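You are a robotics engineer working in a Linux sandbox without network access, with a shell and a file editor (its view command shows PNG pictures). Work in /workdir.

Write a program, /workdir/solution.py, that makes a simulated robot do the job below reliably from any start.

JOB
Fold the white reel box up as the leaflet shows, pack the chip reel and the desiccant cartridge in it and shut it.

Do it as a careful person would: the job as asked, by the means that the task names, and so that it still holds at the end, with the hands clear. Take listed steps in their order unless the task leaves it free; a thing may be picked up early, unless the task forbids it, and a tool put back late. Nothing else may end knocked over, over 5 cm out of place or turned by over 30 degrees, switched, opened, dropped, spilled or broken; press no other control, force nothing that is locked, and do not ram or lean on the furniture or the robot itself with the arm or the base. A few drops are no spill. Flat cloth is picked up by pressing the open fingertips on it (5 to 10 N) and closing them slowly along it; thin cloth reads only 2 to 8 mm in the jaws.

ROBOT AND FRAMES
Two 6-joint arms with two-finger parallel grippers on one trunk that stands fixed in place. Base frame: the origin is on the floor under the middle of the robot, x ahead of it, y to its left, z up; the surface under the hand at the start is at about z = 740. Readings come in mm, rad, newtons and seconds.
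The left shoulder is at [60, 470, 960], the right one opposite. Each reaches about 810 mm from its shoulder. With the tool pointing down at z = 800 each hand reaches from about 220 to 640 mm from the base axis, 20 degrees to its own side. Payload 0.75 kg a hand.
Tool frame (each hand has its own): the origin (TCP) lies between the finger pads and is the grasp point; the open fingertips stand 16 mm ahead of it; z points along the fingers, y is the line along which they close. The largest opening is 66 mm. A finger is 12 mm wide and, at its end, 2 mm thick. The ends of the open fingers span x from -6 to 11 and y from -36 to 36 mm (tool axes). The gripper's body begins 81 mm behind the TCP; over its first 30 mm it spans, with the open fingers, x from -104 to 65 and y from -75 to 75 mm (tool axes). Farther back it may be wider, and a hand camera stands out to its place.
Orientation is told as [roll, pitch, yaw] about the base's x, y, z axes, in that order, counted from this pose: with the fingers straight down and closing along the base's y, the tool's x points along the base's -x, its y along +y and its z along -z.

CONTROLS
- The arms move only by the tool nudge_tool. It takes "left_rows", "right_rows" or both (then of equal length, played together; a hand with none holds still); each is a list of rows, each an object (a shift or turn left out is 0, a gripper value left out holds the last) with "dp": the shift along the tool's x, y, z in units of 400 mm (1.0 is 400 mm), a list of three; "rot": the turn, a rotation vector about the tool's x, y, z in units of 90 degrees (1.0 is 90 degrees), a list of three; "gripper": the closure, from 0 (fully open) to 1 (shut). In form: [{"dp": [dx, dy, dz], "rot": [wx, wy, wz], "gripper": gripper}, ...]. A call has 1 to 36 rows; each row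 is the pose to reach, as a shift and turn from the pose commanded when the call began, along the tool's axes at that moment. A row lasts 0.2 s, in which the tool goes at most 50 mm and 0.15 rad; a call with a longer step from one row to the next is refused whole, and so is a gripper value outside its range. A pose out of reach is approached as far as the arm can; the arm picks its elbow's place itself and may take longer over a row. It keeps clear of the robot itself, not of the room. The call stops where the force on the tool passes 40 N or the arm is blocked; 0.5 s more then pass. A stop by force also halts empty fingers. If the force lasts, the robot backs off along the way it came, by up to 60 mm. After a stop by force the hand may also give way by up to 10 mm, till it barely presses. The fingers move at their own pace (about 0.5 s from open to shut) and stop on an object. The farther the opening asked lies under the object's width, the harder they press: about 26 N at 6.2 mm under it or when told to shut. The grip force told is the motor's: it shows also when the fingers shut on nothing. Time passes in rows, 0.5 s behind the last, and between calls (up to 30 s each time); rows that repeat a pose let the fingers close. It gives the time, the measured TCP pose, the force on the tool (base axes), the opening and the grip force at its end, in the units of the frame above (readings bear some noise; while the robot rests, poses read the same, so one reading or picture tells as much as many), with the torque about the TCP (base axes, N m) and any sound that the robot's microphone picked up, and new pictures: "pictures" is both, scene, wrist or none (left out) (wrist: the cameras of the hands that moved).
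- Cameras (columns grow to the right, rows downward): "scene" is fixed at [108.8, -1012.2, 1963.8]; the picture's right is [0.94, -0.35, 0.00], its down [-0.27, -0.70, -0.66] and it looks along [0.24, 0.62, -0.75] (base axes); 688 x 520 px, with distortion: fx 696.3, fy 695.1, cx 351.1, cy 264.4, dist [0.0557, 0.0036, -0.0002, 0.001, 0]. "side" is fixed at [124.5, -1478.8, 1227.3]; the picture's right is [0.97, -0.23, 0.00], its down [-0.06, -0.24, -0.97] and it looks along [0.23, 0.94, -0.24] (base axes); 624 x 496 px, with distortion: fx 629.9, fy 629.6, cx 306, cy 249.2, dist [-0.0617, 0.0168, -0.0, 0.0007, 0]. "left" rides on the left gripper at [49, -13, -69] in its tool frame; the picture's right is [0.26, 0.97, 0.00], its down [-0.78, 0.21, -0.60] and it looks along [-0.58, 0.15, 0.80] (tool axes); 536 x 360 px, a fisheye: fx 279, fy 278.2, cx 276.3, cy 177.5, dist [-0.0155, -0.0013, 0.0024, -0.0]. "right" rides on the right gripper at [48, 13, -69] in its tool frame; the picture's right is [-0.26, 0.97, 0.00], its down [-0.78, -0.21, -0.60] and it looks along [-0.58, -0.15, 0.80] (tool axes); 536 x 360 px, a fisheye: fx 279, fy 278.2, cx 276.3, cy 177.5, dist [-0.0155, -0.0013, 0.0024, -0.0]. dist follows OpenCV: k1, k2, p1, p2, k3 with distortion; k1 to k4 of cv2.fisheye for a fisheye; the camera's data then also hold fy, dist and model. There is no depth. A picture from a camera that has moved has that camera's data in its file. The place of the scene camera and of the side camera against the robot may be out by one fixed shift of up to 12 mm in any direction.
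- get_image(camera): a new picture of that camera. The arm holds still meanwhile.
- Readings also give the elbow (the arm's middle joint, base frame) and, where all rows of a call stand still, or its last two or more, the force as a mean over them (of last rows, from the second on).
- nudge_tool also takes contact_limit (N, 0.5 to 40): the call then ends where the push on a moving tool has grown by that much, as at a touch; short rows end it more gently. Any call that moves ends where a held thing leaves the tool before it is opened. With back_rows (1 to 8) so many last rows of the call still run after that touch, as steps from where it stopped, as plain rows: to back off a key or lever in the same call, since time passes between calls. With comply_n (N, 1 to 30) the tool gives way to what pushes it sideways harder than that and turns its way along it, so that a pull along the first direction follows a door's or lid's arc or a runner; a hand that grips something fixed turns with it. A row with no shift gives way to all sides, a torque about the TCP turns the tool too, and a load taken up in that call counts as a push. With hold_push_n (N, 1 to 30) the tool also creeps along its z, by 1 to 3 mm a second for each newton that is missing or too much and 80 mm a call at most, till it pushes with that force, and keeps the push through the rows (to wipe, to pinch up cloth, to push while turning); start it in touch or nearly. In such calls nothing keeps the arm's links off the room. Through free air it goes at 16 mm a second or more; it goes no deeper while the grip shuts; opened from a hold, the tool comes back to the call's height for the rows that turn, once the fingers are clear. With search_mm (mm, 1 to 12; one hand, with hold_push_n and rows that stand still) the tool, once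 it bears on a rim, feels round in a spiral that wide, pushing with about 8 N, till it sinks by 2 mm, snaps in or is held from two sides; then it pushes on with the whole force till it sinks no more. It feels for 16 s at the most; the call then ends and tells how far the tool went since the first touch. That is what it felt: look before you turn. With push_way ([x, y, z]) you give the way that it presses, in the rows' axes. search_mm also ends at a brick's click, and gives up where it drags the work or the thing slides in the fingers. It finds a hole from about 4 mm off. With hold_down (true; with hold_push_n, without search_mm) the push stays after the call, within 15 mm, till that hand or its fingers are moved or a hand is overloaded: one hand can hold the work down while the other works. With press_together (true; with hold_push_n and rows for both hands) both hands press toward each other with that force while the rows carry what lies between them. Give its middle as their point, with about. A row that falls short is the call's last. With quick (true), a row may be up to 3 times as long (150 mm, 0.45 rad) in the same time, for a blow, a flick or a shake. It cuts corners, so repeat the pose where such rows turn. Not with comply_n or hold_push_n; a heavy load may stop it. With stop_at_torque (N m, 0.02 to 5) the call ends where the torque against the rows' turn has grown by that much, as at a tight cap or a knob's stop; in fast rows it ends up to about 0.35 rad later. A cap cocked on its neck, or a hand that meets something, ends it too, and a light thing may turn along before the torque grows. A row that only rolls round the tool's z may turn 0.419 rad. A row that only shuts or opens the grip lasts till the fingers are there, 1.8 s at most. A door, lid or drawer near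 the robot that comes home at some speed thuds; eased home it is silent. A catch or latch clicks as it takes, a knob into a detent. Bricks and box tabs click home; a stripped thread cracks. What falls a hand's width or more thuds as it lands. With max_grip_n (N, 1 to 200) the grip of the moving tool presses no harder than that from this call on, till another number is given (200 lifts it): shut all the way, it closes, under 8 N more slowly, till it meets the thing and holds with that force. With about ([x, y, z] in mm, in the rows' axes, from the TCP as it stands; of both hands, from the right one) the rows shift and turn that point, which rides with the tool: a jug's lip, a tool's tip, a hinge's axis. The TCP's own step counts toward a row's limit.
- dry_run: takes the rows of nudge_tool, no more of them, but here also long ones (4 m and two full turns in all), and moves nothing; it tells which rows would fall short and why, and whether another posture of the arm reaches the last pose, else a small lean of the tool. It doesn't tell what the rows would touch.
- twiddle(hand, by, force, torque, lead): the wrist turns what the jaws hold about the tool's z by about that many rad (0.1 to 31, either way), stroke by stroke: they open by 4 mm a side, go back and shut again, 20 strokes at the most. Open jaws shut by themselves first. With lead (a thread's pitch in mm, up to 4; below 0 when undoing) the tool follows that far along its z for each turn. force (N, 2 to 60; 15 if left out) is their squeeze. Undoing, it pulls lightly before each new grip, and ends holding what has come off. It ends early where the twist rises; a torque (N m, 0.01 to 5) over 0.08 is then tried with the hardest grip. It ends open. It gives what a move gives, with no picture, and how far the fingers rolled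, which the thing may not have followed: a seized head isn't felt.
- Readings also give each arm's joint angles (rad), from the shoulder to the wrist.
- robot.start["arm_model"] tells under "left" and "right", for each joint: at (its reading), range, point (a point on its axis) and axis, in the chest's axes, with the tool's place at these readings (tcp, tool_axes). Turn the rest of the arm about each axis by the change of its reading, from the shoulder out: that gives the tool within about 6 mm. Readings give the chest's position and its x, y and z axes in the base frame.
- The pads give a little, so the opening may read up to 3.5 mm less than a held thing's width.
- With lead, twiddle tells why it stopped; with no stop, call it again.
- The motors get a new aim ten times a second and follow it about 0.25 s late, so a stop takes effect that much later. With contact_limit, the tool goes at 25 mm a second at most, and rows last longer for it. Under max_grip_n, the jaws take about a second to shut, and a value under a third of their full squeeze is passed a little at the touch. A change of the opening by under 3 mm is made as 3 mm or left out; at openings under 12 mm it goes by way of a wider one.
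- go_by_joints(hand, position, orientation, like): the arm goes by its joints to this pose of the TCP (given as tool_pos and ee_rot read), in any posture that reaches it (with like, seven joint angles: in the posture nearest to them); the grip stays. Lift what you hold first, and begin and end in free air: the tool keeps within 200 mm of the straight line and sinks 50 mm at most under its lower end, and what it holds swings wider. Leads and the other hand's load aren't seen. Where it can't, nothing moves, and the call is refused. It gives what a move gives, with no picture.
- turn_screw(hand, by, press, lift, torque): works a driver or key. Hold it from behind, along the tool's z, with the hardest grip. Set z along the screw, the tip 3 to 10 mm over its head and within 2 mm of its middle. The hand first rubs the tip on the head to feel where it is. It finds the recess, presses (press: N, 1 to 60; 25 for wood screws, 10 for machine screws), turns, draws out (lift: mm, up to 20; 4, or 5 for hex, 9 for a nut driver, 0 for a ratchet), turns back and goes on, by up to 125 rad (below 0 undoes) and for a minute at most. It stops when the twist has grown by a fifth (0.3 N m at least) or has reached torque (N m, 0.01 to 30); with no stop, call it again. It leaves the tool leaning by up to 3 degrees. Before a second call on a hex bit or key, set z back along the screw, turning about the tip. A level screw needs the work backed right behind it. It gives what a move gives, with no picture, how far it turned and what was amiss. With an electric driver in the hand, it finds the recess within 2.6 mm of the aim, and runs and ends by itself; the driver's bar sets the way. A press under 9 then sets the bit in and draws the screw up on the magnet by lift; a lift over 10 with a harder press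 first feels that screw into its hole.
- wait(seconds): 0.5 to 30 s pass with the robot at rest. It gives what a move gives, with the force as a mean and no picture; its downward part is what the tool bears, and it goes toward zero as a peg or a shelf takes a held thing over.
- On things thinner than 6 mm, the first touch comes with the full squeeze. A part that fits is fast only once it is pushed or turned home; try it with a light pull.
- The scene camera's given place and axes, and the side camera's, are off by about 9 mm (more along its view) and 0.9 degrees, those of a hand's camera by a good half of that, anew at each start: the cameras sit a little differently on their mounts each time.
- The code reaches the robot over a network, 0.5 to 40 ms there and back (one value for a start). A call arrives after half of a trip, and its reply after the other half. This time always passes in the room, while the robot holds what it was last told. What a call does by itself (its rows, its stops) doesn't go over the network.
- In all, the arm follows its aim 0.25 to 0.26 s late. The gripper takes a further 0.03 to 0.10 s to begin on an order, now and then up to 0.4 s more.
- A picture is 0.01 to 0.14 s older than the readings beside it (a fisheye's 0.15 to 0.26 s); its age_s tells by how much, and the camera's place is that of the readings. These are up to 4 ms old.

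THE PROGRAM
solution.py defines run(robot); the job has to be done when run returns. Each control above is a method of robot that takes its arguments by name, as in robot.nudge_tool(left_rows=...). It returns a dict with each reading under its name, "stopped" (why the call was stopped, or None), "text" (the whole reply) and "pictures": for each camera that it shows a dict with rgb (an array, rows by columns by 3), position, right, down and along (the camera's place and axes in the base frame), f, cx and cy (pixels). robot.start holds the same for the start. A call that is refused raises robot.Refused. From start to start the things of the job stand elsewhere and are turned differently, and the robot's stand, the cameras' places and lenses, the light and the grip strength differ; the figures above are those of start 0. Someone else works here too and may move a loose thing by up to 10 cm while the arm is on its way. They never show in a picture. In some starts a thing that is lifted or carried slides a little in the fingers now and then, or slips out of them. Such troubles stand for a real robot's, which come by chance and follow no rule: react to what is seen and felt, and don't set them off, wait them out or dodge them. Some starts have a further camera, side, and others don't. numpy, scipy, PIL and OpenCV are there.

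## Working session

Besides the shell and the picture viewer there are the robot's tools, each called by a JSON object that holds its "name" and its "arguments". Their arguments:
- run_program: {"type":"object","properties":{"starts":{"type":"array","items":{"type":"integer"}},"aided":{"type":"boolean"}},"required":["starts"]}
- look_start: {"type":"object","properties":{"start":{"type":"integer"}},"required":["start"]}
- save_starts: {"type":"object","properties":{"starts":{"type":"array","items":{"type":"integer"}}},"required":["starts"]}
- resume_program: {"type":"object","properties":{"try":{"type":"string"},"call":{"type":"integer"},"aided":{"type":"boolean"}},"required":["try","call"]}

Start 0 reads:
clock: 0.0
left_tool_pos: [332.3, 118.5, 1016.2]
left_ee_rot: [0.012, 0.01, -0.005]
left_ft_force: [0.3, 0.7, -0.3]
left_moment: [0.06, 0.0, 0.0]
left_gripper_width: 65.9
left_gripper_force: 0.1
left_joint angles: [0.911, 0.309, 0.0, 1.3, 0.002, 1.548, 0.906]
left_elbow: [150.8, 353.1, 1228.1]
right_tool_pos: [306.3, -736.8, 1057.5]
right_ee_rot: [0.021, 0.023, -0.004]
right_ft_force: [0.4, 0.3, 0.4]
right_moment: [-0.01, -0.01, 0.01]
right_gripper_width: 65.9
right_gripper_force: 0.0
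right_joint angles: [-0.824, 0.031, 0.0, 1.541, -0.003, 1.599, -0.82]
right_elbow: [106.8, -521.2, 1257.9]
chest position: [-0.2, 0.0, 960.0]
chest axes: [[1.0, -0.0002, 0.0], [0.0002, 1.0, 0.0], [0.0, 0.0, 1.0]]
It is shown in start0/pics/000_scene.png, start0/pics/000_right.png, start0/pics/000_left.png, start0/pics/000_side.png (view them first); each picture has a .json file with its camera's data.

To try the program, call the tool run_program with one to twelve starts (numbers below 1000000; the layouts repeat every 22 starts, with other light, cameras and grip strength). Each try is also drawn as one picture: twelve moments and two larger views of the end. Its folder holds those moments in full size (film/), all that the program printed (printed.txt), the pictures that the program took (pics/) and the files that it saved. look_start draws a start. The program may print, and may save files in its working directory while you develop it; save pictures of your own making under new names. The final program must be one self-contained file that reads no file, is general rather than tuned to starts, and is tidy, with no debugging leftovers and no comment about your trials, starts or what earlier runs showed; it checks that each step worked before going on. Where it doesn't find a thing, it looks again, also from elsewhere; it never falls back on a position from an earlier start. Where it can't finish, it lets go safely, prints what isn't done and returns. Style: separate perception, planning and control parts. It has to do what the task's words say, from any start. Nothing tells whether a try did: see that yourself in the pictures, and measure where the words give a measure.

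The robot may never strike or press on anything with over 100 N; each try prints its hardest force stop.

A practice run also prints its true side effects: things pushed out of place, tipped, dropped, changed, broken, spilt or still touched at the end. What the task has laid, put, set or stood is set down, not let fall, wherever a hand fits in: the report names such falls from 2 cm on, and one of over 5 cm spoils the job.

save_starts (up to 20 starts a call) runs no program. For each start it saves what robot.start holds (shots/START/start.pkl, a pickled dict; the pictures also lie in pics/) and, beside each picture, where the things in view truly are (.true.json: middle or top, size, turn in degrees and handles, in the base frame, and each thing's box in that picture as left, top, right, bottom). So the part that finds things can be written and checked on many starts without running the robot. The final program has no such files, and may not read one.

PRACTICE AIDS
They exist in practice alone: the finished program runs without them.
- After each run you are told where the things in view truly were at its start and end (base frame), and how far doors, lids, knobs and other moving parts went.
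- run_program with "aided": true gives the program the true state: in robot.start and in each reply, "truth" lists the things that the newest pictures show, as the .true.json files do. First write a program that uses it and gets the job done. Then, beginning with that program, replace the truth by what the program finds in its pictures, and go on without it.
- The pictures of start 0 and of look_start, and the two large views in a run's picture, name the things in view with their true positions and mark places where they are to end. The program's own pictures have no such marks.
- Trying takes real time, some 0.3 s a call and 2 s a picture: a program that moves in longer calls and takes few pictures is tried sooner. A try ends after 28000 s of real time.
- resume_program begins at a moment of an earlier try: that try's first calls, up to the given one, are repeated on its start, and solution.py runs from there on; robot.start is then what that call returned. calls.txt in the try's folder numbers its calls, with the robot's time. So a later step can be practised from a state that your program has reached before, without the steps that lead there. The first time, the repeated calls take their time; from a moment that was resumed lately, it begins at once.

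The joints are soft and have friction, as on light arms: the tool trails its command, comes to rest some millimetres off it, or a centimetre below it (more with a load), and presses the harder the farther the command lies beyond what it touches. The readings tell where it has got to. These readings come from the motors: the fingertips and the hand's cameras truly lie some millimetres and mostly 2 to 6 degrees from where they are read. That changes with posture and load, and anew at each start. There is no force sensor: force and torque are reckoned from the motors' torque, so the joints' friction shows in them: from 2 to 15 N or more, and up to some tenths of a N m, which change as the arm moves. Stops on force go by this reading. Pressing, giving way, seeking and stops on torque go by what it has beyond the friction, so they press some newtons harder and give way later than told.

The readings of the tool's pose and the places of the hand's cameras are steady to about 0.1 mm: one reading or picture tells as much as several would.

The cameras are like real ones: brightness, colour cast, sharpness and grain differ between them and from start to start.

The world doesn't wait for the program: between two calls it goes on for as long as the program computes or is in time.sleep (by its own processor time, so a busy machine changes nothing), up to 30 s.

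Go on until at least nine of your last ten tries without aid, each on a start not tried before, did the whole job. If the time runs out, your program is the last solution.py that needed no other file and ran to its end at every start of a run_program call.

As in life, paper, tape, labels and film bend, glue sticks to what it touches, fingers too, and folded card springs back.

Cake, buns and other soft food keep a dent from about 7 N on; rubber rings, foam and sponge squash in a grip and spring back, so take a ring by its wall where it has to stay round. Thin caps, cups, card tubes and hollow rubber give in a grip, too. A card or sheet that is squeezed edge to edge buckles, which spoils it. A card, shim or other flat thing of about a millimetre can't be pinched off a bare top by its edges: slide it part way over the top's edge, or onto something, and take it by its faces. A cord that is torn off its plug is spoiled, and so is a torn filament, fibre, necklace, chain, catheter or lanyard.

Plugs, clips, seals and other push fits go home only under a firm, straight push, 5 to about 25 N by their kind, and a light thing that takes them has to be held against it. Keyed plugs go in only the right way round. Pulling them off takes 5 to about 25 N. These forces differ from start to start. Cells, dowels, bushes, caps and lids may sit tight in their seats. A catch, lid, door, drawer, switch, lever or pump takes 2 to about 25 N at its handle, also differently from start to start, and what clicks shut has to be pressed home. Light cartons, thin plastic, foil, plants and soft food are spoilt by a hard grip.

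```bash
cd /workdir; ls -laR . | head -100; nproc; free -g; python3 -c "import cv2, scipy, numpy; print(cv2.__version__, scipy.__version__, numpy.__version__)"
```

```text
.:
total 16
drwxr-xr-x  4 agent agent 4096 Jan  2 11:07 .
drwxr-xr-x 22 root  root  4096 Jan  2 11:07 ..
drwxr-xr-x  2 agent agent 4096 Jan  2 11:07 pics
drwxr-xr-x  3 agent agent 4096 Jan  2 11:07 start0

./pics:
total 8
drwxr-xr-x 2 agent agent 4096 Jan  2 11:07 .
drwxr-xr-x 4 agent agent 4096 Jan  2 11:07 ..

./start0:
total 12
drwxr-xr-x 3 agent agent 4096 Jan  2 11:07 .
drwxr-xr-x 4 agent agent 4096 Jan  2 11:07 ..
drwxr-xr-x 2 agent agent 4096 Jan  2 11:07 pics

./start0/pics:
total 1436
drwxr-xr-x 2 agent agent   4096 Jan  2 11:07 .
drwxr-xr-x 3 agent agent   4096 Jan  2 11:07 ..
-rw-r--r-- 1 agent agent    270 Jan  1  1970 000_left.json
-rw-r--r-- 1 agent agent 300363 Jan  1  1970 000_left.png
-rw-r--r-- 1 agent agent    271 Jan  1  1970 000_right.json
-rw-r--r-- 1 agent agent 230184 Jan  1  1970 000_right.png
-rw-r--r-- 1 agent agent    275 Jan  1  1970 000_scene.json
-rw-r--r-- 1 agent agent 496337 Jan  1  1970 000_scene.png
-rw-r--r-- 1 agent agent    273 Jan  1  1970 000_side.json
-rw-r--r-- 1 agent agent 407113 Jan  1  1970 000_side.png
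2
               total        used        free      shared  buff/cache   available
Mem:               3           0           3           0           0           3
Swap:              0           0           0
4.12.0 1.16.1 2.3.5
```

View /workdir/start0/pics/000_scene.png

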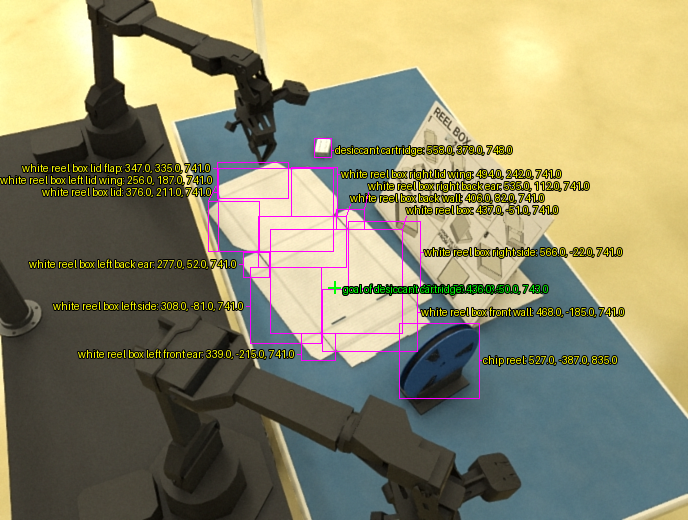

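View /workdir/start0/pics/000_right.png

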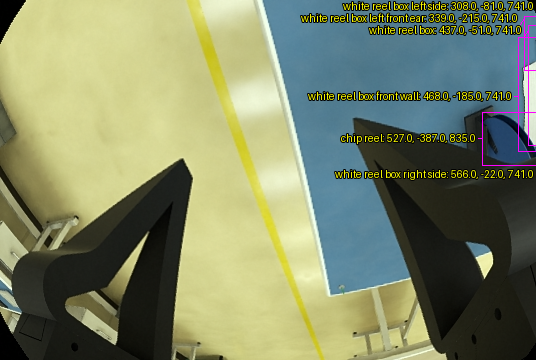

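View /workdir/start0/pics/000_left.png

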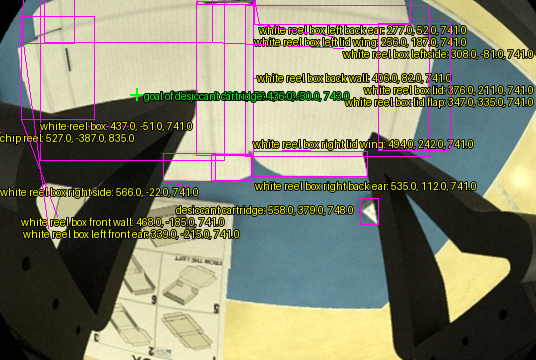

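View /workdir/start0/pics/000_side.png

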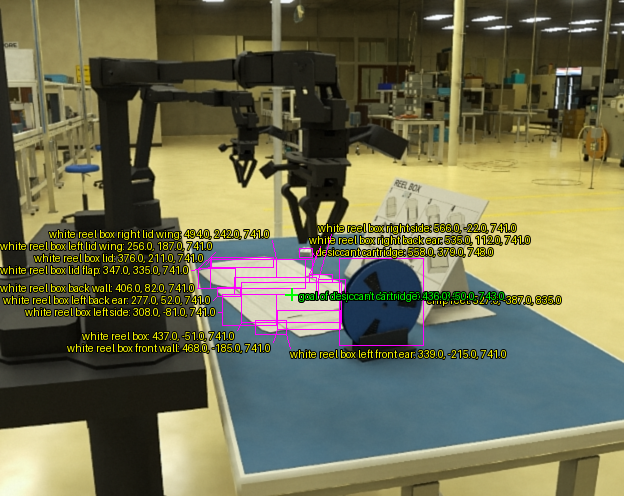

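{"name": "save_starts", "arguments": {"starts": [0,1,2,3,4,5,6,7,8,9,10,11,12,13,14,15,16,17,18,19]}}

```text
shots/0: start.pkl, pics/000_scene.true.json, pics/000_right.true.json, pics/000_left.true.json, pics/000_side.true.json
shots/1: start.pkl, pics/000_scene.true.json, pics/000_right.true.json, pics/000_left.true.json, pics/000_side.true.json
shots/2: start.pkl, pics/000_scene.true.json, pics/000_right.true.json, pics/000_left.true.json, pics/000_side.true.json
shots/3: start.pkl, pics/000_scene.true.json, pics/000_right.true.json, pics/000_left.true.json, pics/000_side.true.json
shots/4: start.pkl, pics/000_scene.true.json, pics/000_right.true.json, pics/000_left.true.json, pics/000_side.true.json
shots/5: start.pkl, pics/000_scene.true.json, pics/000_right.true.json, pics/000_left.true.json, pics/000_side.true.json
shots/6: start.pkl, pics/000_scene.true.json, pics/000_right.true.json, pics/000_left.true.json, pics/000_side.true.json
shots/7: start.pkl, pics/000_scene.true.json, pics/000_right.true.json, pics/000_left.true.json, pics/000_side.true.json
shots/8: start.pkl, pics/000_scene.true.json, pics/000_right.true.json, pics/000_left.true.json, pics/000_side.true.json
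shots/9: start.pkl, pics/000_scene.true.json, pics/000_right.true.json, pics/000_left.true.json, pics/000_side.true.json
shots/10: start.pkl, pics/000_scene.true.json, pics/000_right.true.json, pics/000_left.true.json, pics/000_side.true.json
shots/11: start.pkl, pics/000_scene.true.json, pics/000_right.true.json, pics/000_left.true.json, pics/000_side.true.json
shots/12: start.pkl, pics/000_scene.true.json, pics/000_right.true.json, pics/000_left.true.json, pics/000_side.true.json
shots/13: start.pkl, pics/000_scene.true.json, pics/000_right.true.json, pics/000_left.true.json, pics/000_side.true.json
shots/14: start.pkl, pics/000_scene.true.json, pics/000_right.true.json, pics/000_left.true.json, pics/000_side.true.json
shots/15: start.pkl, pics/000_scene.true.json, pics/000_right.true.json, pics/000_left.true.json, pics/000_side.true.json
shots/16: start.pkl, pics/000_scene.true.json, pics/000_right.true.json, pics/000_left.true.json, pics/000_side.true.json
shots/17: start.pkl, pics/000_scene.true.json, pics/000_right.true.json, pics/000_left.true.json, pics/000_side.true.json
shots/18: start.pkl, pics/000_scene.true.json, pics/000_right.true.json, pics/000_left.true.json, pics/000_side.true.json
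shots/19: start.pkl, pics/000_scene.true.json, pics/000_right.true.json, pics/000_left.true.json, pics/000_side.true.json
```

```bash
cd /workdir; cat start0/pics/*.json; ls -R shots | head -40
```

```text
{"position": [285.4, 105.5, 1085.7], "right": [-0.2516, 0.9677, 0.0139], "down": [0.7824, 0.1949, 0.5916], "along": [0.5698, 0.1597, -0.8061], "f": 279.0, "cx": 276.3, "cy": 177.5, "fy": 278.2, "dist": [-0.0155, -0.0013, 0.0024, -0.0], "model": "fisheye", "age_s": 0.24}{"position": [259.5, -725.1, 1128.2], "right": [0.26, 0.9656, 0.0137], "down": [0.7878, -0.2203, 0.5753], "along": [0.5584, -0.1388, -0.8179], "f": 279.0, "cx": 276.3, "cy": 177.5, "fy": 278.2, "dist": [-0.0155, -0.0013, 0.0024, -0.0], "model": "fisheye", "age_s": 0.239}{"position": [108.8, -1012.2, 1963.8], "right": [0.9351, -0.3543, 0.0], "down": [-0.2651, -0.6997, -0.6634], "along": [0.2351, 0.6204, -0.7482], "f": 696.3, "cx": 351.1, "cy": 264.4, "fy": 695.1, "dist": [0.0557, 0.0036, -0.0002, 0.001, 0], "model": "radial", "age_s": 0.024}{"position": [124.5, -1478.8, 1227.3], "right": [0.972, -0.2349, 0.0], "down": [-0.0575, -0.2381, -0.9695], "along": [0.2278, 0.9424, -0.2449], "f": 629.9, "cx": 306.0, "cy": 249.2, "fy": 629.6, "dist": [-0.0617, 0.0168, -0.0, 0.0007, 0], "model": "radial", "age_s": 0.026}shots:
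0
1
10
11
12
13
14
15
16
17
18
19
2
3
4
5
6
7
8
9

shots/0:
pics
start.pkl

shots/0/pics:
000_left.json
000_left.png
000_left.true.json
000_right.json
000_right.png
000_right.true.json
000_scene.json
000_scene.png
000_scene.true.json
000_side.json
000_side.png
000_side.true.json
```

```bash
cd /workdir; cat shots/0/pics/000_scene.true.json; echo; python3 -c "
import pickle
d=pickle.load(open('shots/0/start.pkl','rb'))
for k,v in d.items():
    if k=='pictures':
        for c,p in v.items(): print(c,{a:(b if a!='rgb' else b.shape) for a,b in p.items()})
    else: print(k,repr(v))
"
```

```text
{"time_s": 0.0, "things": [{"name": "white reel box", "centre": [437.0, -51.0, 741.0], "size": [213.0, 223.0, 3.0], "yaw": 13.0, "tilt": 0, "foot_top_z": [740.0, 743.0], "box": [270, 229, 402, 333]}, {"name": "chip reel", "centre": [527.0, -387.0, 835.0], "size": [178.0, 178.0, 18.0], "yaw": 13.0, "tilt": 90, "foot_top_z": [744.0, 926.0], "box": [399, 323, 479, 398]}, {"name": "white reel box inside", "top": [436.0, -50.0, 743.0], "size": [186.0, 186.0], "yaw": 13.0}, {"name": "desiccant cartridge", "centre": [558.0, 379.0, 748.0], "size": [56.0, 36.0, 17.0], "yaw": 62.0, "tilt": 0, "foot_top_z": [740.0, 757.0], "box": [314, 138, 331, 157]}, {"name": "white reel box back wall", "centre": [406.0, 82.0, 741.0], "moves": "turns", "axis": [0.97, 0.23, 0.0], "pivot": [412.0, 57.0, 741.0], "now": -0.0, "shut_open": [90.0, 0.0], "box": [258, 216, 346, 267]}, {"name": "white reel box left back ear", "centre": [277.0, 52.0, 741.0], "handles": [[282.0, 76.0, 741.0]], "moves": "turns", "axis": [0.97, 0.23, 0.0], "pivot": [283.0, 24.0, 741.0], "now": 0.0, "shut_open": [90.0, 0.0], "box": [243, 252, 269, 277]}, {"name": "white reel box lid", "centre": [376.0, 211.0, 741.0], "moves": "turns", "axis":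 [0.97, 0.23, 0.0], "pivot": [400.0, 107.0, 741.0], "now": 0.0, "shut_open": [90.0, 0.0], "box": [218, 168, 333, 251]}, {"name": "white reel box left lid wing", "centre": [256.0, 187.0, 741.0], "handles": [[239.0, 195.0, 741.0]], "moves": "turns", "axis": [-0.23, 0.97, 0.0], "pivot": [277.0, 188.0, 741.0], "now": 0.0, "shut_open": [90.0, 0.0], "box": [208, 201, 259, 251]}, {"name": "white reel box right back ear", "centre": [535.0, 112.0, 741.0], "handles": [[525.0, 132.0, 741.0]], "moves": "turns", "axis": [0.97, 0.23, 0.0], "pivot": [542.0, 84.0, 741.0], "now": 0.0, "shut_open": [90.0, 0.0], "box": [336, 209, 364, 229]}, {"name": "white reel box right lid wing", "centre": [494.0, 242.0, 741.0], "handles": [[506.0, 257.0, 741.0]], "moves": "turns", "axis": [0.23, -0.97, 0.0], "pivot": [475.0, 234.0, 741.0], "now": 0.0, "shut_open": [90.0, 0.0], "box": [291, 167, 337, 216]}, {"name": "white reel box left side", "centre": [308.0, -81.0, 741.0], "moves": "turns", "axis": [-0.23, 0.97, 0.0], "pivot": [333.0, -75.0, 741.0], "now": 0.0, "shut_open": [90.0, 0.0], "box": [250, 267, 321, 343]}, {"name": "white reel box lid flap", "centre": [347.0, 335.0, 741.0], "handles": [[344.0, 349.0, 741.0]], "moves": "turns", "axis": [0.97, 0.23, 0.0], "pivot": [352.0, 315.0, 741.0], "now": 0.0, "shut_open": [90.0, 0.0], "box": [217, 162, 288, 198]}, {"name": "white reel box right side", "centre": [566.0, -22.0, 741.0], "moves": "turns", "axis": [0.23, -0.97, 0.0], "pivot": [541.0, -27.0, 741.0], "now": 0.0, "shut_open": [90.0, 0.0], "box": [348, 221, 420, 288]}, {"name": "white reel box front wall", "centre": [468.0, -185.0, 741.0], "moves": "turns", "axis": [-0.97, -0.23, 0.0], "pivot": [462.0, -160.0, 741.0], "now": -0.0, "shut_open": [90.0, 0.0], "box": [322, 289, 417, 351]}, {"name":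 "white reel box left front ear", "centre": [339.0, -215.0, 741.0], "handles": [[354.0, -235.0, 741.0]], "moves": "turns", "axis": [-0.97, -0.23, 0.0], "pivot": [332.0, -187.0, 741.0], "now": 0.0, "shut_open": [90.0, 0.0], "box": [301, 333, 335, 360]}]}
stopped None
text 'clock: 0.0\nleft_tool_pos: [332.3, 118.5, 1016.2]\nleft_ee_rot: [0.012, 0.01, -0.005]\nleft_ft_force: [0.3, 0.7, -0.3]\nleft_moment: [0.06, 0.0, 0.0]\nleft_gripper_width: 65.9\nleft_gripper_force: 0.1\nleft_joint angles: [0.911, 0.309, 0.0, 1.3, 0.002, 1.548, 0.906]\nleft_elbow: [150.8, 353.1, 1228.1]\nright_tool_pos: [306.3, -736.8, 1057.5]\nright_ee_rot: [0.021, 0.023, -0.004]\nright_ft_force: [0.4, 0.3, 0.4]\nright_moment: [-0.01, -0.01, 0.01]\nright_gripper_width: 65.9\nright_gripper_force: 0.0\nright_joint angles: [-0.824, 0.031, 0.0, 1.541, -0.003, 1.599, -0.82]\nright_elbow: [106.8, -521.2, 1257.9]\nchest position: [-0.2, 0.0, 960.0]\nchest axes: [[1.0, -0.0002, 0.0], [0.0002, 1.0, 0.0], [0.0, 0.0, 1.0]]'
clock 0.0
left_tool_pos [332.3, 118.5, 1016.2]
left_ee_rot [0.012, 0.01, -0.005]
left_ft_force [0.3, 0.7, -0.3]
left_moment [0.06, 0.0, 0.0]
left_gripper_width 65.9
left_gripper_force 0.1
left_joint angles [0.911, 0.309, 0.0, 1.3, 0.002, 1.548, 0.906]
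left_elbow [150.8, 353.1, 1228.1]
right_tool_pos [306.3, -736.8, 1057.5]
right_ee_rot [0.021, 0.023, -0.004]
right_ft_force [0.4, 0.3, 0.4]
right_moment [-0.01, -0.01, 0.01]
right_gripper_width 65.9
right_gripper_force 0.0
right_joint angles [-0.824, 0.031, 0.0, 1.541, -0.003, 1.599, -0.82]
right_elbow [106.8, -521.2, 1257.9]
chest position [-0.2, 0.0, 960.0]
chest axes [[1.0, -0.0002, 0.0], [0.0002, 1.0, 0.0], [0.0, 0.0, 1.0]]
scene {'position': array([  108.8, -1012.2,  1963.8]), 'right': array([ 0.9351, -0.3543,  0.    ]), 'down': array([-0.2651, -0.6997, -0.6634]), 'along': array([ 0.2351,  0.6204, -0.7482]), 'f': 696.3, 'cx': 351.1, 'cy': 264.4, 'fy': 695.1, 'dist': array([ 0.0557,  0.0036, -0.0002,  0.001 ,  0.    ]), 'model': 'radial', 'age_s': 0.024, 'rgb': (520, 688, 3)}
right {'position': array([ 259.5, -725.1, 1128.2]), 'right': array([0.26  , 0.9656, 0.0137]), 'down': array([ 0.7878, -0.2203,  0.5753]), 'along': array([ 0.5584, -0.1388, -0.8179]), 'f': 279.0, 'cx': 276.3, 'cy': 177.5, 'fy': 278.2, 'dist': array([-0.0155, -0.0013,  0.0024, -0.    ]), 'model': 'fisheye', 'age_s': 0.239, 'rgb': (360, 536, 3)}
left {'position': array([ 285.4,  105.5, 1085.7]), 'right': array([-0.2516,  0.9677,  0.0139]), 'down': array([0.7824, 0.1949, 0.5916]), 'along': array([ 0.5698,  0.1597, -0.8061]), 'f': 279.0, 'cx': 276.3, 'cy': 177.5, 'fy': 278.2, 'dist': array([-0.0155, -0.0013,  0.0024, -0.    ]), 'model': 'fisheye', 'age_s': 0.24, 'rgb': (360, 536, 3)}
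side {'position': array([  124.5, -1478.8,  1227.3]), 'right': array([ 0.972 , -0.2349,  0.    ]), 'down': array([-0.0575, -0.2381, -0.9695]), 'along': array([ 0.2278,  0.9424, -0.2449]), 'f': 629.9, 'cx': 306.0, 'cy': 249.2, 'fy': 629.6, 'dist': array([-0.0617,  0.0168, -0.    ,  0.0007,  0.    ]), 'model': 'radial', 'age_s': 0.026, 'rgb': (496, 624, 3)}
arm_model {'left': {'at': [0.91124, 0.30875, 0.0, 1.30097, 0.00105, 1.54758, 0.90583], 'range': [[-3.05433, 3.05433], [-1.81514, 1.22173], [0.0, 0.0], [0.03491, 3.10669], [-3.05433, 3.05433], [-1.8326, 2.19911], [-3.05433, 3.05433]], 'point': [[60.0, 470.0, -48.1], [60.0, 470.0, 0.0], [60.0, 470.0, 0.0], [150.6, 353.1, 267.7], [273.1, 195.2, 259.9], [334.3, 116.2, 256.0], [333.2, 117.4, 151.3]], 'axis': [[0.0, 0.0, -1.0], [0.7903, 0.6128, 0.0], [0.0, 0.0, 0.0], [0.7903, 0.6128, 0.0], [-0.6123, 0.7897, 0.039], [0.7902, 0.6128, -0.001], [0.0105, -0.0118, 0.9999]], 'slides': [False, False, False, False, False, False, False], 'tcp': [332.3, 118.6, 56.3], 'tool_axes': [[-0.9999, 0.0045, 0.0098], [0.0046, 0.9999, 0.0118], [-0.0097, 0.0118, -0.9999]]}, 'right': {'at': [-0.8238, 0.03211, 0.0, 1.54113, -0.00279, 1.59907, -0.82065], 'range': [[-3.05433, 3.05433], [-1.81514, 1.22173], [0.0, 0.0], [0.03491, 3.10669], [-3.05433, 3.05433], [-1.8326, 2.19911], [-3.05433, 3.05433]], 'point': [[60.0, -470.0, -48.0], [60.0, -470.0, 0.0], [60.0, -470.0, 0.0], [107.0, -520.7, 297.9], [242.9, -667.5, 297.5], [310.8, -740.8, 297.2], [308.4, -738.7, 192.5]], 'axis': [[0.0, 0.0, 1.0], [0.7337, 0.6795, 0.0], [0.0, 0.0, 0.0], [0.7337, 0.6795, 0.0], [0.6795, -0.7337, -0.0023], [0.7337, 0.6795, -0.0029], [-0.0229, 0.0205, -0.9995]], 'slides': [False, False, False, False, False, False, False], 'tcp': [306.3, -736.7, 97.6], 'tool_axes': [[-0.9997, 0.0037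, 0.0221], [0.0042, 0.9998, 0.0204], [-0.0221, 0.0205, -0.9995]]}}
```

{"name": "save_starts", "arguments": {"starts": [20,21,22,23,24,25,26,27,28,29,30,31,32,33,34,35,36,37,38,39]}}

```text
shots/20: start.pkl, pics/000_scene.true.json, pics/000_right.true.json, pics/000_left.true.json, pics/000_side.true.json
shots/21: start.pkl, pics/000_scene.true.json, pics/000_right.true.json, pics/000_left.true.json, pics/000_side.true.json
shots/22: start.pkl, pics/000_scene.true.json, pics/000_right.true.json, pics/000_left.true.json, pics/000_side.true.json
shots/23: start.pkl, pics/000_scene.true.json, pics/000_right.true.json, pics/000_left.true.json, pics/000_side.true.json
shots/24: start.pkl, pics/000_scene.true.json, pics/000_right.true.json, pics/000_left.true.json, pics/000_side.true.json
shots/25: start.pkl, pics/000_scene.true.json, pics/000_right.true.json, pics/000_left.true.json, pics/000_side.true.json
shots/26: start.pkl, pics/000_scene.true.json, pics/000_right.true.json, pics/000_left.true.json, pics/000_side.true.json
shots/27: start.pkl, pics/000_scene.true.json, pics/000_right.true.json, pics/000_left.true.json, pics/000_side.true.json
shots/28: start.pkl, pics/000_scene.true.json, pics/000_right.true.json, pics/000_left.true.json, pics/000_side.true.json
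shots/29: start.pkl, pics/000_scene.true.json, pics/000_right.true.json, pics/000_left.true.json, pics/000_side.true.json
shots/30: start.pkl, pics/000_scene.true.json, pics/000_right.true.json, pics/000_left.true.json, pics/000_side.true.json
shots/31: start.pkl, pics/000_scene.true.json, pics/000_right.true.json, pics/000_left.true.json, pics/000_side.true.json
shots/32: start.pkl, pics/000_scene.true.json, pics/000_right.true.json, pics/000_left.true.json, pics/000_side.true.json
shots/33: start.pkl, pics/000_scene.true.json, pics/000_right.true.json, pics/000_left.true.json, pics/000_side.true.json
shots/34: start.pkl, pics/000_scene.true.json, pics/000_right.true.json, pics/000_left.true.json, pics/000_side.true.json
shots/35: start.pkl, pics/000_scene.true.json, pics/000_right.true.json, pics/000_left.true.json, pics/000_side.true.json
shots/36: start.pkl, pics/000_scene.true.json, pics/000_right.true.json, pics/000_left.true.json, pics/000_side.true.json
shots/37: start.pkl, pics/000_scene.true.json, pics/000_right.true.json, pics/000_left.true.json, pics/000_side.true.json
shots/38: start.pkl, pics/000_scene.true.json, pics/000_right.true.json, pics/000_left.true.json, pics/000_side.true.json
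shots/39: start.pkl, pics/000_scene.true.json, pics/000_right.true.json, pics/000_left.true.json, pics/000_side.true.json
```

```bash
cd /workdir; mkdir -p v; python3 -c "
from PIL import Image
W,H=688,520
for k in range(3):
    im=Image.new('RGB',(W*3,H*3))
    for i in range(9):
        s=k*9+i
        im.paste(Image.open(f'shots/{s}/pics/000_scene.png'),((i%3)*W,(i//3)*H)) if Image.open(f'shots/{s}/pics/000_scene.png').size==(W,H) else (print(s,Image.open(f'shots/{s}/pics/000_scene.png').size), im.paste(Image.open(f'shots/{s}/pics/000_scene.png').resize((W,H)),((i%3)*W,(i//3)*H)))
    im.save(f'v/scenes{k}.png')
"
python3 - <<'E'
import json,pickle
for s in range(40):
    d=pickle.load(open(f'/workdir/shots/{s}/start.pkl','rb'))
    T={}
    for c in d['pictures']:
        for t in json.load(open(f'/workdir/shots/{s}/pics/000_{c}.true.json'))['things']: T[t['name']]=t
    def f(n): 
        t=T.get(n); 
        return (t['centre'],t['size'],t['yaw']) if t else None
    print(s,f('white reel box'),f('chip reel'),f('desiccant cartridge'),len(T),list(d['pictures']))
E
```

```text
0 ([437.0, -51.0, 741.0], [213.0, 223.0, 3.0], 13.0) ([527.0, -387.0, 835.0], [178.0, 178.0, 18.0], 13.0) ([558.0, 379.0, 748.0], [56.0, 36.0, 17.0], 62.0) 15 ['scene', 'right', 'left', 'side']
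1 ([397.0, -148.0, 741.0], [213.0, 223.0, 3.0], 12.0) ([391.0, -429.0, 835.0], [178.0, 178.0, 18.0], 30.0) ([569.0, 283.0, 748.0], [56.0, 36.0, 17.0], -124.0) 16 ['scene', 'right', 'left', 'side']
2 ([436.0, 159.0, 741.0], [213.0, 223.0, 3.0], 26.0) ([405.0, -290.0, 835.0], [178.0, 178.0, 18.0], 1.0) ([554.0, 492.0, 748.0], [56.0, 36.0, 17.0], -111.0) 16 ['scene', 'right', 'left', 'side']
3 ([465.0, -149.0, 741.0], [213.0, 223.0, 3.0], 11.0) ([525.0, -423.0, 835.0], [178.0, 178.0, 18.0], -7.0) ([531.0, 311.0, 748.0], [56.0, 36.0, 17.0], 30.0) 12 ['scene', 'right', 'left', 'side']
4 ([366.0, -94.0, 741.0], [213.0, 223.0, 3.0], -5.0) ([580.0, -347.0, 835.0], [178.0, 178.0, 18.0], 1.0) ([557.0, 426.0, 748.0], [56.0, 36.0, 17.0], -124.0) 15 ['scene', 'right', 'left', 'side']
5 ([474.0, -44.0, 741.0], [213.0, 223.0, 3.0], 18.0) ([617.0, -295.0, 835.0], [178.0, 178.0, 18.0], 28.0) ([329.0, 446.0, 748.0], [56.0, 36.0, 17.0], -167.0) 16 ['scene', 'right', 'left', 'side']
6 ([459.0, -12.0, 741.0], [213.0, 223.0, 3.0], -5.0) ([393.0, -392.0, 835.0], [178.0, 178.0, 18.0], -12.0) ([471.0, 480.0, 748.0], [56.0, 36.0, 17.0], 122.0) 16 ['scene', 'right', 'left', 'side']
7 ([426.0, -142.0, 741.0], [213.0, 223.0, 3.0], -9.0) ([424.0, -453.0, 835.0], [178.0, 178.0, 18.0], -19.0) ([624.0, 326.0, 748.0], [56.0, 36.0, 17.0], -29.0) 16 ['scene', 'right', 'left', 'side']
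8 ([475.0, -7.0, 741.0], [213.0, 223.0, 3.0], 14.0) ([599.0, -306.0, 835.0], [178.0, 178.0, 18.0], 37.0) ([382.0, 498.0, 748.0], [56.0, 36.0, 17.0], -19.0) 16 ['scene', 'right', 'left', 'side']
9 ([416.0, -117.0, 741.0], [213.0, 223.0, 3.0], 10.0) ([535.0, -374.0, 835.0], [178.0, 178.0, 18.0], 15.0) ([532.0, 332.0, 748.0], [56.0, 36.0, 17.0], 69.0) 16 ['scene', 'right', 'left', 'side']
10 ([459.0, -57.0, 741.0], [213.0, 223.0, 3.0], 27.0) ([416.0, -447.0, 835.0], [178.0, 178.0, 18.0], -31.0) ([516.0, 396.0, 748.0], [56.0, 36.0, 17.0], -98.0) 16 ['scene', 'right', 'left', 'side']
11 ([442.0, 88.0, 741.0], [213.0, 223.0, 3.0], -2.0) ([514.0, -313.0, 835.0], [178.0, 178.0, 18.0], 13.0) ([329.0, 555.0, 748.0], [56.0, 36.0, 17.0], -88.0) 12 ['scene', 'right', 'left', 'side']
12 ([364.0, 3.0, 741.0], [213.0, 223.0, 3.0], 21.0) ([539.0, -321.0, 835.0], [178.0, 178.0, 18.0], 21.0) ([492.0, 321.0, 748.0], [56.0, 36.0, 17.0], -155.0) 16 ['scene', 'right', 'left', 'side']
13 ([427.0, 291.0, 741.0], [213.0, 223.0, 3.0], 146.0) ([529.0, -282.0, 835.0], [178.0, 178.0, 18.0], -10.0) ([467.0, 600.0, 748.0], [56.0, 36.0, 17.0], -151.0) 16 ['scene', 'right', 'left', 'side']
14 ([421.0, -126.0, 741.0], [213.0, 223.0, 3.0], 24.0) ([582.0, -443.0, 835.0], [178.0, 178.0, 18.0], 31.0) ([267.0, 421.0, 748.0], [56.0, 36.0, 17.0], 91.0) 13 ['scene', 'right', 'left', 'side']
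15 ([472.0, -77.0, 741.0], [213.0, 223.0, 3.0], 16.0) ([573.0, -429.0, 835.0], [178.0, 178.0, 18.0], -14.0) ([469.0, 442.0, 748.0], [56.0, 36.0, 17.0], -86.0) 16 ['scene', 'right', 'left', 'side']
16 ([474.0, -109.0, 741.0], [213.0, 223.0, 3.0], 36.0) ([688.0, -412.0, 835.0], [178.0, 178.0, 18.0], -32.0) ([380.0, 383.0, 748.0], [56.0, 36.0, 17.0], -174.0) 13 ['scene', 'right', 'left', 'side']
17 ([413.0, 61.0, 741.0], [213.0, 223.0, 3.0], -21.0) ([626.0, -257.0, 835.0], [178.0, 178.0, 18.0], 32.0) ([373.0, 518.0, 748.0], [56.0, 36.0, 17.0], 145.0) 16 ['scene', 'right', 'left', 'side']
18 ([375.0, -74.0, 741.0], [213.0, 223.0, 3.0], 16.0) ([496.0, -401.0, 835.0], [178.0, 178.0, 18.0], -27.0) ([462.0, 386.0, 748.0], [56.0, 36.0, 17.0], -176.0) 16 ['scene', 'right', 'left', 'side']
19 ([406.0, -68.0, 741.0], [213.0, 223.0, 3.0], 6.0) ([649.0, -297.0, 835.0], [178.0, 178.0, 18.0], -12.0) ([415.0, 452.0, 748.0], [56.0, 36.0, 17.0], -67.0) 13 ['scene', 'right', 'left', 'side']
20 ([391.0, -140.0, 741.0], [213.0, 223.0, 3.0], 5.0) ([471.0, -445.0, 835.0], [178.0, 178.0, 18.0], 2.0) ([455.0, 370.0, 748.0], [56.0, 36.0, 17.0], -123.0) 16 ['scene', 'right', 'left', 'side']
21 ([413.0, 59.0, 741.0], [213.0, 223.0, 3.0], -3.0) ([475.0, -314.0, 835.0], [178.0, 178.0, 18.0], 34.0) ([449.0, 547.0, 748.0], [56.0, 36.0, 17.0], 65.0) 15 ['scene', 'right', 'left', 'side']
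22 ([437.0, -51.0, 741.0], [213.0, 223.0, 3.0], 13.0) ([527.0, -387.0, 835.0], [178.0, 178.0, 18.0], 13.0) ([558.0, 379.0, 748.0], [56.0, 36.0, 17.0], 62.0) 13 ['scene', 'right', 'left', 'side']
23 ([397.0, -148.0, 741.0], [213.0, 223.0, 3.0], 12.0) ([391.0, -429.0, 835.0], [178.0, 178.0, 18.0], 30.0) ([569.0, 283.0, 748.0], [56.0, 36.0, 17.0], -124.0) 16 ['scene', 'right', 'left', 'side']
24 ([436.0, 159.0, 741.0], [213.0, 223.0, 3.0], 26.0) ([405.0, -290.0, 835.0], [178.0, 178.0, 18.0], 1.0) ([554.0, 492.0, 748.0], [56.0, 36.0, 17.0], -111.0) 16 ['scene', 'right', 'left', 'side']
25 ([465.0, -149.0, 741.0], [213.0, 223.0, 3.0], 11.0) ([525.0, -423.0, 835.0], [178.0, 178.0, 18.0], -7.0) ([531.0, 311.0, 748.0], [56.0, 36.0, 17.0], 30.0) 16 ['scene', 'right', 'left', 'side']
26 ([366.0, -94.0, 741.0], [213.0, 223.0, 3.0], -5.0) ([580.0, -347.0, 835.0], [178.0, 178.0, 18.0], 1.0) ([557.0, 426.0, 748.0], [56.0, 36.0, 17.0], -124.0) 16 ['scene', 'right', 'left', 'side']
27 ([474.0, -44.0, 741.0], [213.0, 223.0, 3.0], 18.0) ([617.0, -295.0, 835.0], [178.0, 178.0, 18.0], 28.0) ([329.0, 446.0, 748.0], [56.0, 36.0, 17.0], -167.0) 13 ['scene', 'right', 'left', 'side']
28 ([459.0, -12.0, 741.0], [213.0, 223.0, 3.0], -5.0) ([393.0, -392.0, 835.0], [178.0, 178.0, 18.0], -12.0) ([471.0, 480.0, 748.0], [56.0, 36.0, 17.0], 122.0) 16 ['scene', 'right', 'left', 'side']
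29 ([426.0, -142.0, 741.0], [213.0, 223.0, 3.0], -9.0) ([424.0, -453.0, 835.0], [178.0, 178.0, 18.0], -19.0) ([624.0, 326.0, 748.0], [56.0, 36.0, 17.0], -29.0) 16 ['scene', 'right', 'left', 'side']
30 ([475.0, -7.0, 741.0], [213.0, 223.0, 3.0], 14.0) ([599.0, -306.0, 835.0], [178.0, 178.0, 18.0], 37.0) ([382.0, 498.0, 748.0], [56.0, 36.0, 17.0], -19.0) 13 ['scene', 'right', 'left', 'side']
31 ([416.0, -117.0, 741.0], [213.0, 223.0, 3.0], 10.0) ([535.0, -374.0, 835.0], [178.0, 178.0, 18.0], 15.0) ([532.0, 332.0, 748.0], [56.0, 36.0, 17.0], 69.0) 16 ['scene', 'right', 'left', 'side']
32 ([459.0, -57.0, 741.0], [213.0, 223.0, 3.0], 27.0) ([416.0, -447.0, 835.0], [178.0, 178.0, 18.0], -31.0) ([516.0, 396.0, 748.0], [56.0, 36.0, 17.0], -98.0) 16 ['scene', 'right', 'left', 'side']
33 ([442.0, 88.0, 741.0], [213.0, 223.0, 3.0], -2.0) ([514.0, -313.0, 835.0], [178.0, 178.0, 18.0], 13.0) ([329.0, 555.0, 748.0], [56.0, 36.0, 17.0], -88.0) 16 ['scene', 'right', 'left', 'side']
34 ([364.0, 3.0, 741.0], [213.0, 223.0, 3.0], 21.0) ([539.0, -321.0, 835.0], [178.0, 178.0, 18.0], 21.0) ([492.0, 321.0, 748.0], [56.0, 36.0, 17.0], -155.0) 16 ['scene', 'right', 'left', 'side']
35 ([427.0, 291.0, 741.0], [213.0, 223.0, 3.0], 146.0) ([529.0, -282.0, 835.0], [178.0, 178.0, 18.0], -10.0) ([466.0, 600.0, 748.0], [56.0, 36.0, 17.0], -151.0) 16 ['scene', 'right', 'left', 'side']
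36 ([421.0, -126.0, 741.0], [213.0, 223.0, 3.0], 24.0) ([582.0, -443.0, 835.0], [178.0, 178.0, 18.0], 31.0) ([267.0, 421.0, 748.0], [56.0, 36.0, 17.0], 91.0) 16 ['scene', 'right', 'left', 'side']
37 ([472.0, -77.0, 741.0], [213.0, 223.0, 3.0], 16.0) ([573.0, -429.0, 835.0], [178.0, 178.0, 18.0], -14.0) ([469.0, 442.0, 748.0], [56.0, 36.0, 17.0], -86.0) 16 ['scene', 'right', 'left', 'side']
38 ([474.0, -109.0, 741.0], [213.0, 223.0, 3.0], 36.0) ([688.0, -412.0, 835.0], [178.0, 178.0, 18.0], -32.0) ([380.0, 383.0, 748.0], [56.0, 36.0, 17.0], -174.0) 13 ['scene', 'right', 'left', 'side']
39 ([413.0, 61.0, 741.0], [213.0, 223.0, 3.0], -21.0) ([626.0, -257.0, 835.0], [178.0, 178.0, 18.0], 32.0) ([373.0, 518.0, 748.0], [56.0, 36.0, 17.0], 145.0) 16 ['scene', 'right', 'left', 'side']
```

View /workdir/v/scenes0.png

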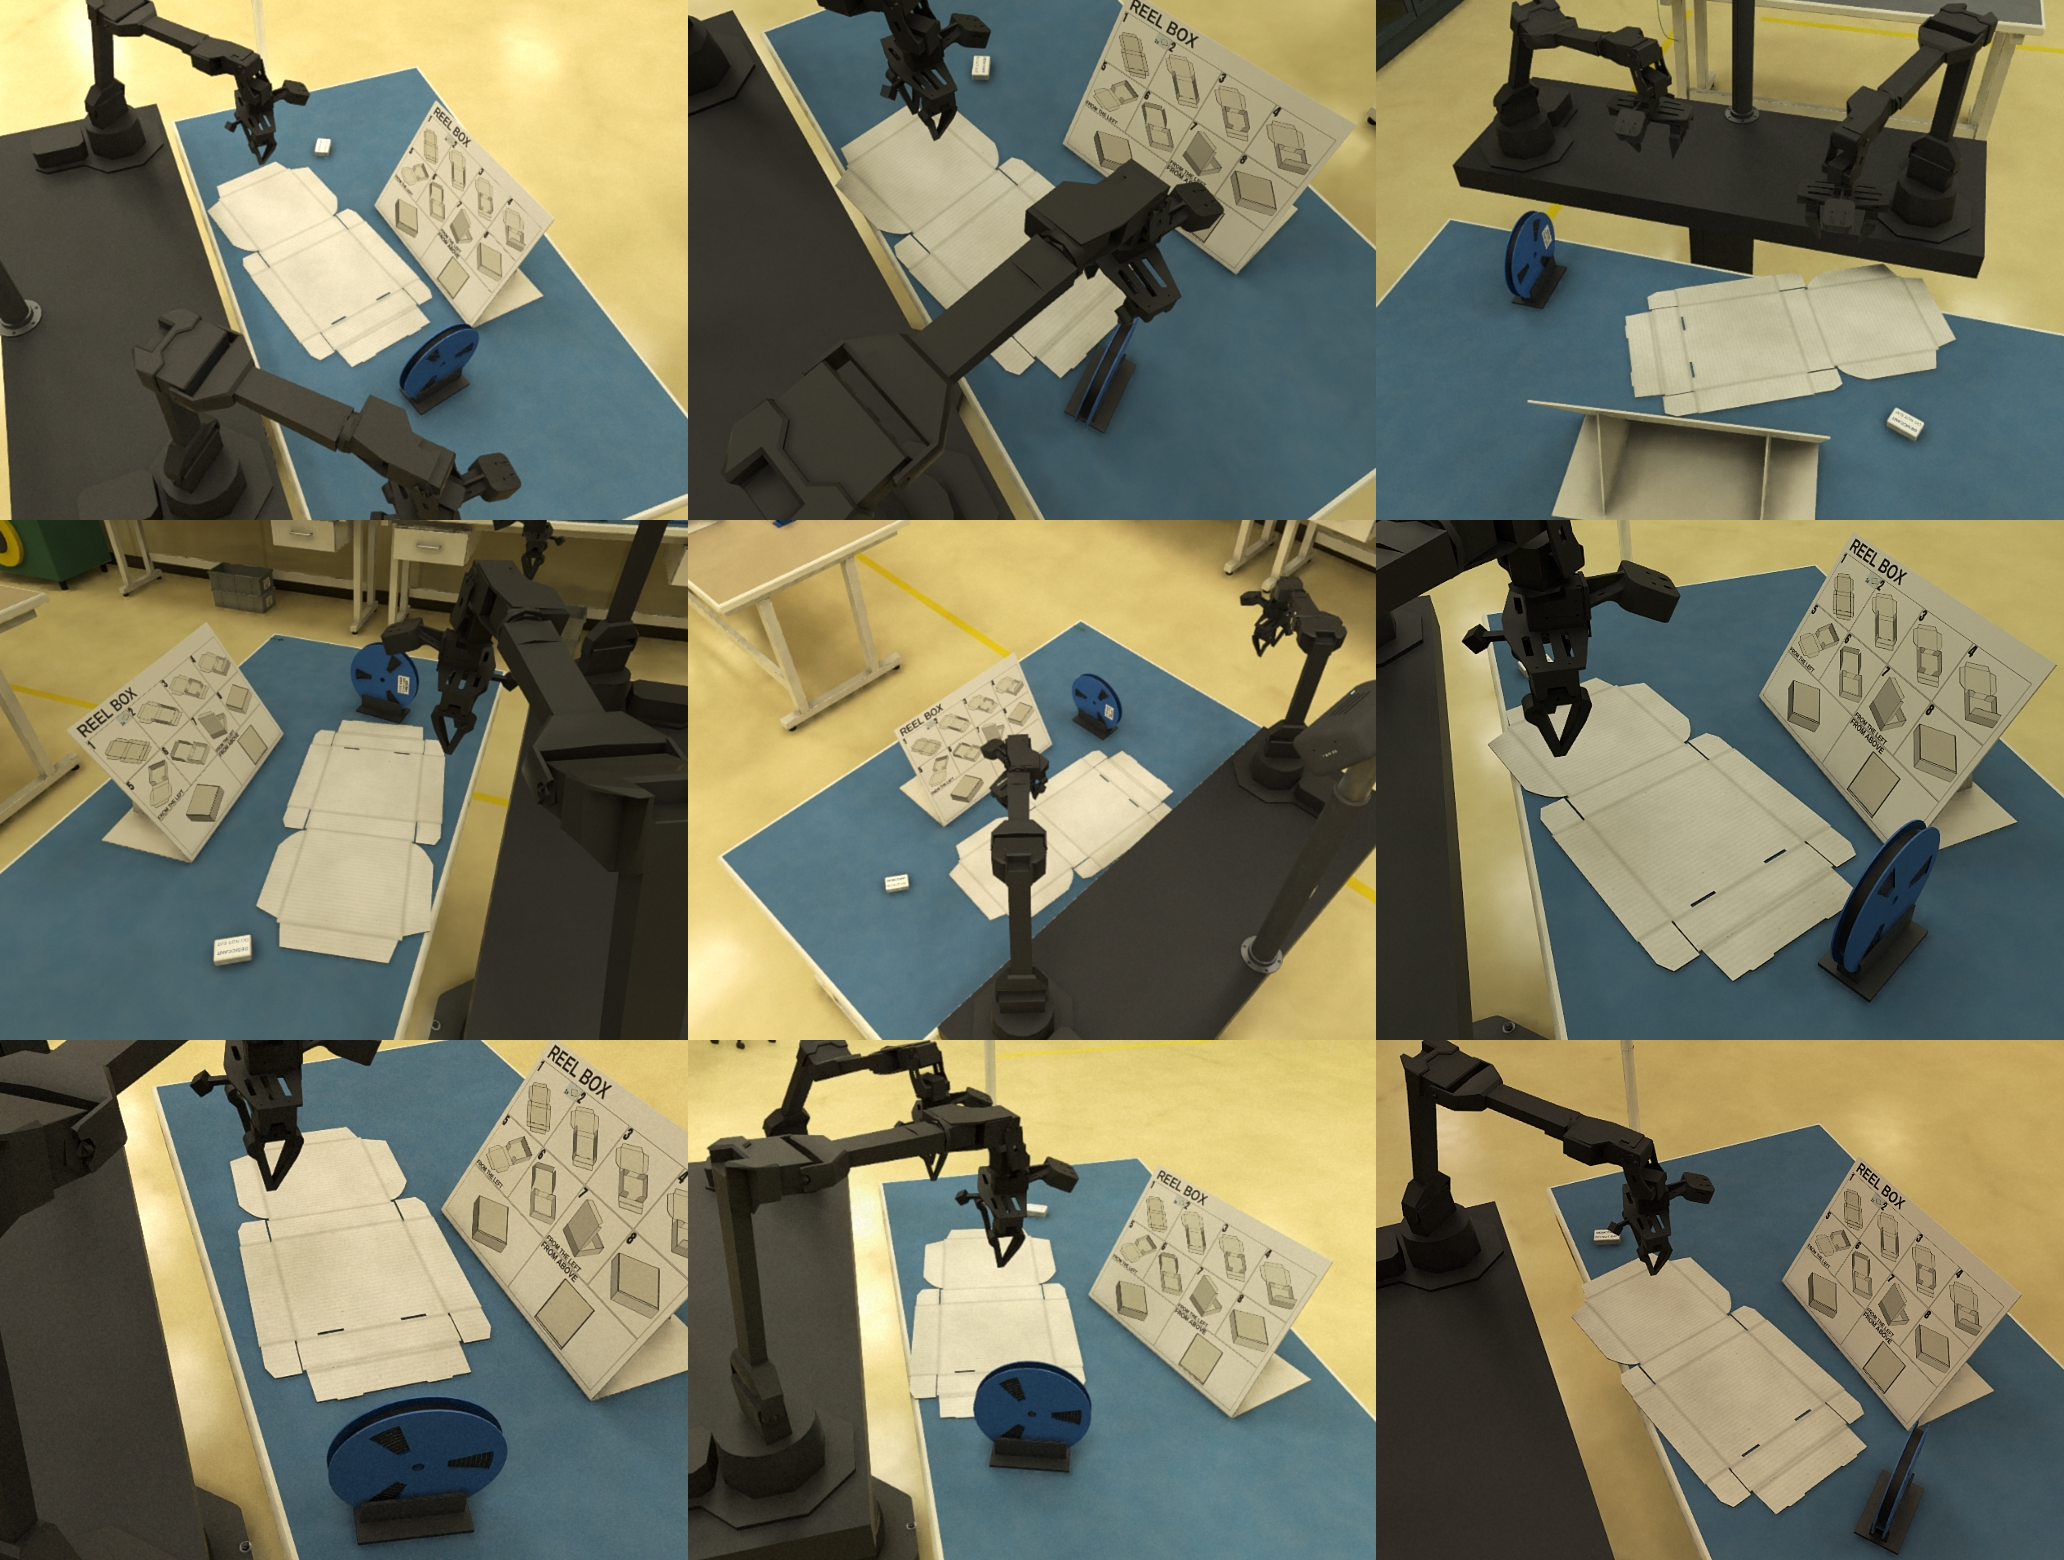

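```bash
cd /workdir; python3 -c "
from PIL import Image
im=Image.open('shots/5/pics/000_scene.png').crop((370,0,688,340)).resize((318*4,340*4),Image.LANCZOS); im.save('v/leaf.png')
"; python3 - <<'E'
import json
T={}
for c in ['scene','left','right','side']:
    for t in json.load(open(f'/workdir/shots/6/pics/000_{c}.true.json'))['things']: T[t['name']]=t
for t in T.values(): t.pop('box',None); print(t)
E
```

```text
{'name': 'white reel box', 'centre': [459.0, -12.0, 741.0], 'size': [213.0, 223.0, 3.0], 'yaw': -5.0, 'tilt': 0, 'foot_top_z': [740.0, 743.0]}
{'name': 'chip reel', 'centre': [393.0, -392.0, 835.0], 'size': [178.0, 178.0, 18.0], 'yaw': -12.0, 'tilt': 90, 'foot_top_z': [744.0, 926.0]}
{'name': 'white reel box inside', 'top': [459.0, -11.0, 743.0], 'size': [186.0, 186.0], 'yaw': -5.0}
{'name': 'desiccant cartridge', 'centre': [471.0, 480.0, 748.0], 'size': [56.0, 36.0, 17.0], 'yaw': 122.0, 'tilt': 0, 'foot_top_z': [740.0, 757.0]}
{'name': 'white reel box left back ear', 'centre': [341.0, 136.0, 741.0], 'handles': [[353.0, 157.0, 741.0]], 'moves': 'turns', 'axis': [1.0, -0.1, 0.0], 'pivot': [337.0, 108.0, 741.0], 'now': 0.0, 'shut_open': [90.0, 0.0]}
{'name': 'white reel box left lid wing', 'centre': [363.0, 271.0, 741.0], 'handles': [[350.0, 284.0, 741.0]], 'moves': 'turns', 'axis': [0.1, 1.0, 0.0], 'pivot': [383.0, 265.0, 741.0], 'now': 0.0, 'shut_open': [90.0, 0.0]}
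{'name': 'white reel box back wall', 'centre': [472.0, 124.0, 741.0], 'moves': 'turns', 'axis': [1.0, -0.1, 0.0], 'pivot': [470.0, 99.0, 741.0], 'now': -0.0, 'shut_open': [90.0, 0.0]}
{'name': 'white reel box lid', 'centre': [485.0, 256.0, 741.0], 'moves': 'turns', 'axis': [1.0, -0.1, 0.0], 'pivot': [475.0, 149.0, 741.0], 'now': 0.0, 'shut_open': [90.0, 0.0]}
{'name': 'white reel box left side', 'centre': [327.0, 0.0, 741.0], 'moves': 'turns', 'axis': [0.1, 1.0, 0.0], 'pivot': [353.0, -2.0, 741.0], 'now': 0.0, 'shut_open': [90.0, 0.0]}
{'name': 'white reel box left front ear', 'centre': [315.0, -137.0, 741.0], 'handles': [[323.0, -160.0, 741.0]], 'moves': 'turns', 'axis': [-1.0, 0.1, 0.0], 'pivot': [317.0, -108.0, 741.0], 'now': 0.0, 'shut_open': [90.0, 0.0]}
{'name': 'white reel box front wall', 'centre': [446.0, -149.0, 741.0], 'moves': 'turns', 'axis': [-1.0, 0.1, 0.0], 'pivot': [448.0, -124.0, 741.0], 'now': -0.0, 'shut_open': [90.0, 0.0]}
{'name': 'white reel box wall top', 'centre': [443.0, -178.0, 741.0], 'moves': 'turns', 'axis': [-1.0, 0.1, 0.0], 'pivot': [444.0, -174.0, 741.0], 'now': -0.0, 'shut_open': [90.0, 0.0]}
{'name': 'white reel box inner wall', 'centre': [441.0, -206.0, 741.0], 'handles': [[439.0, -223.0, 741.0]], 'moves': 'turns', 'axis': [-1.0, 0.1, 0.0], 'pivot': [443.0, -181.0, 741.0], 'now': 0.0, 'shut_open': [90.0, 0.0]}
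{'name': 'white reel box lid flap', 'centre': [497.0, 383.0, 741.0], 'handles': [[498.0, 396.0, 741.0]], 'moves': 'turns', 'axis': [1.0, -0.1, 0.0], 'pivot': [495.0, 361.0, 741.0], 'now': 0.0, 'shut_open': [90.0, 0.0]}
{'name': 'white reel box right back ear', 'centre': [603.0, 111.0, 741.0], 'handles': [[601.0, 133.0, 741.0]], 'moves': 'turns', 'axis': [1.0, -0.1, 0.0], 'pivot': [601.0, 83.0, 741.0], 'now': 0.0, 'shut_open': [90.0, 0.0]}
{'name': 'white reel box right lid wing', 'centre': [607.0, 247.0, 741.0], 'handles': [[622.0, 258.0, 741.0]], 'moves': 'turns', 'axis': [-0.1, -1.0, 0.0], 'pivot': [586.0, 246.0, 741.0], 'now': 0.0, 'shut_open': [90.0, 0.0]}
```

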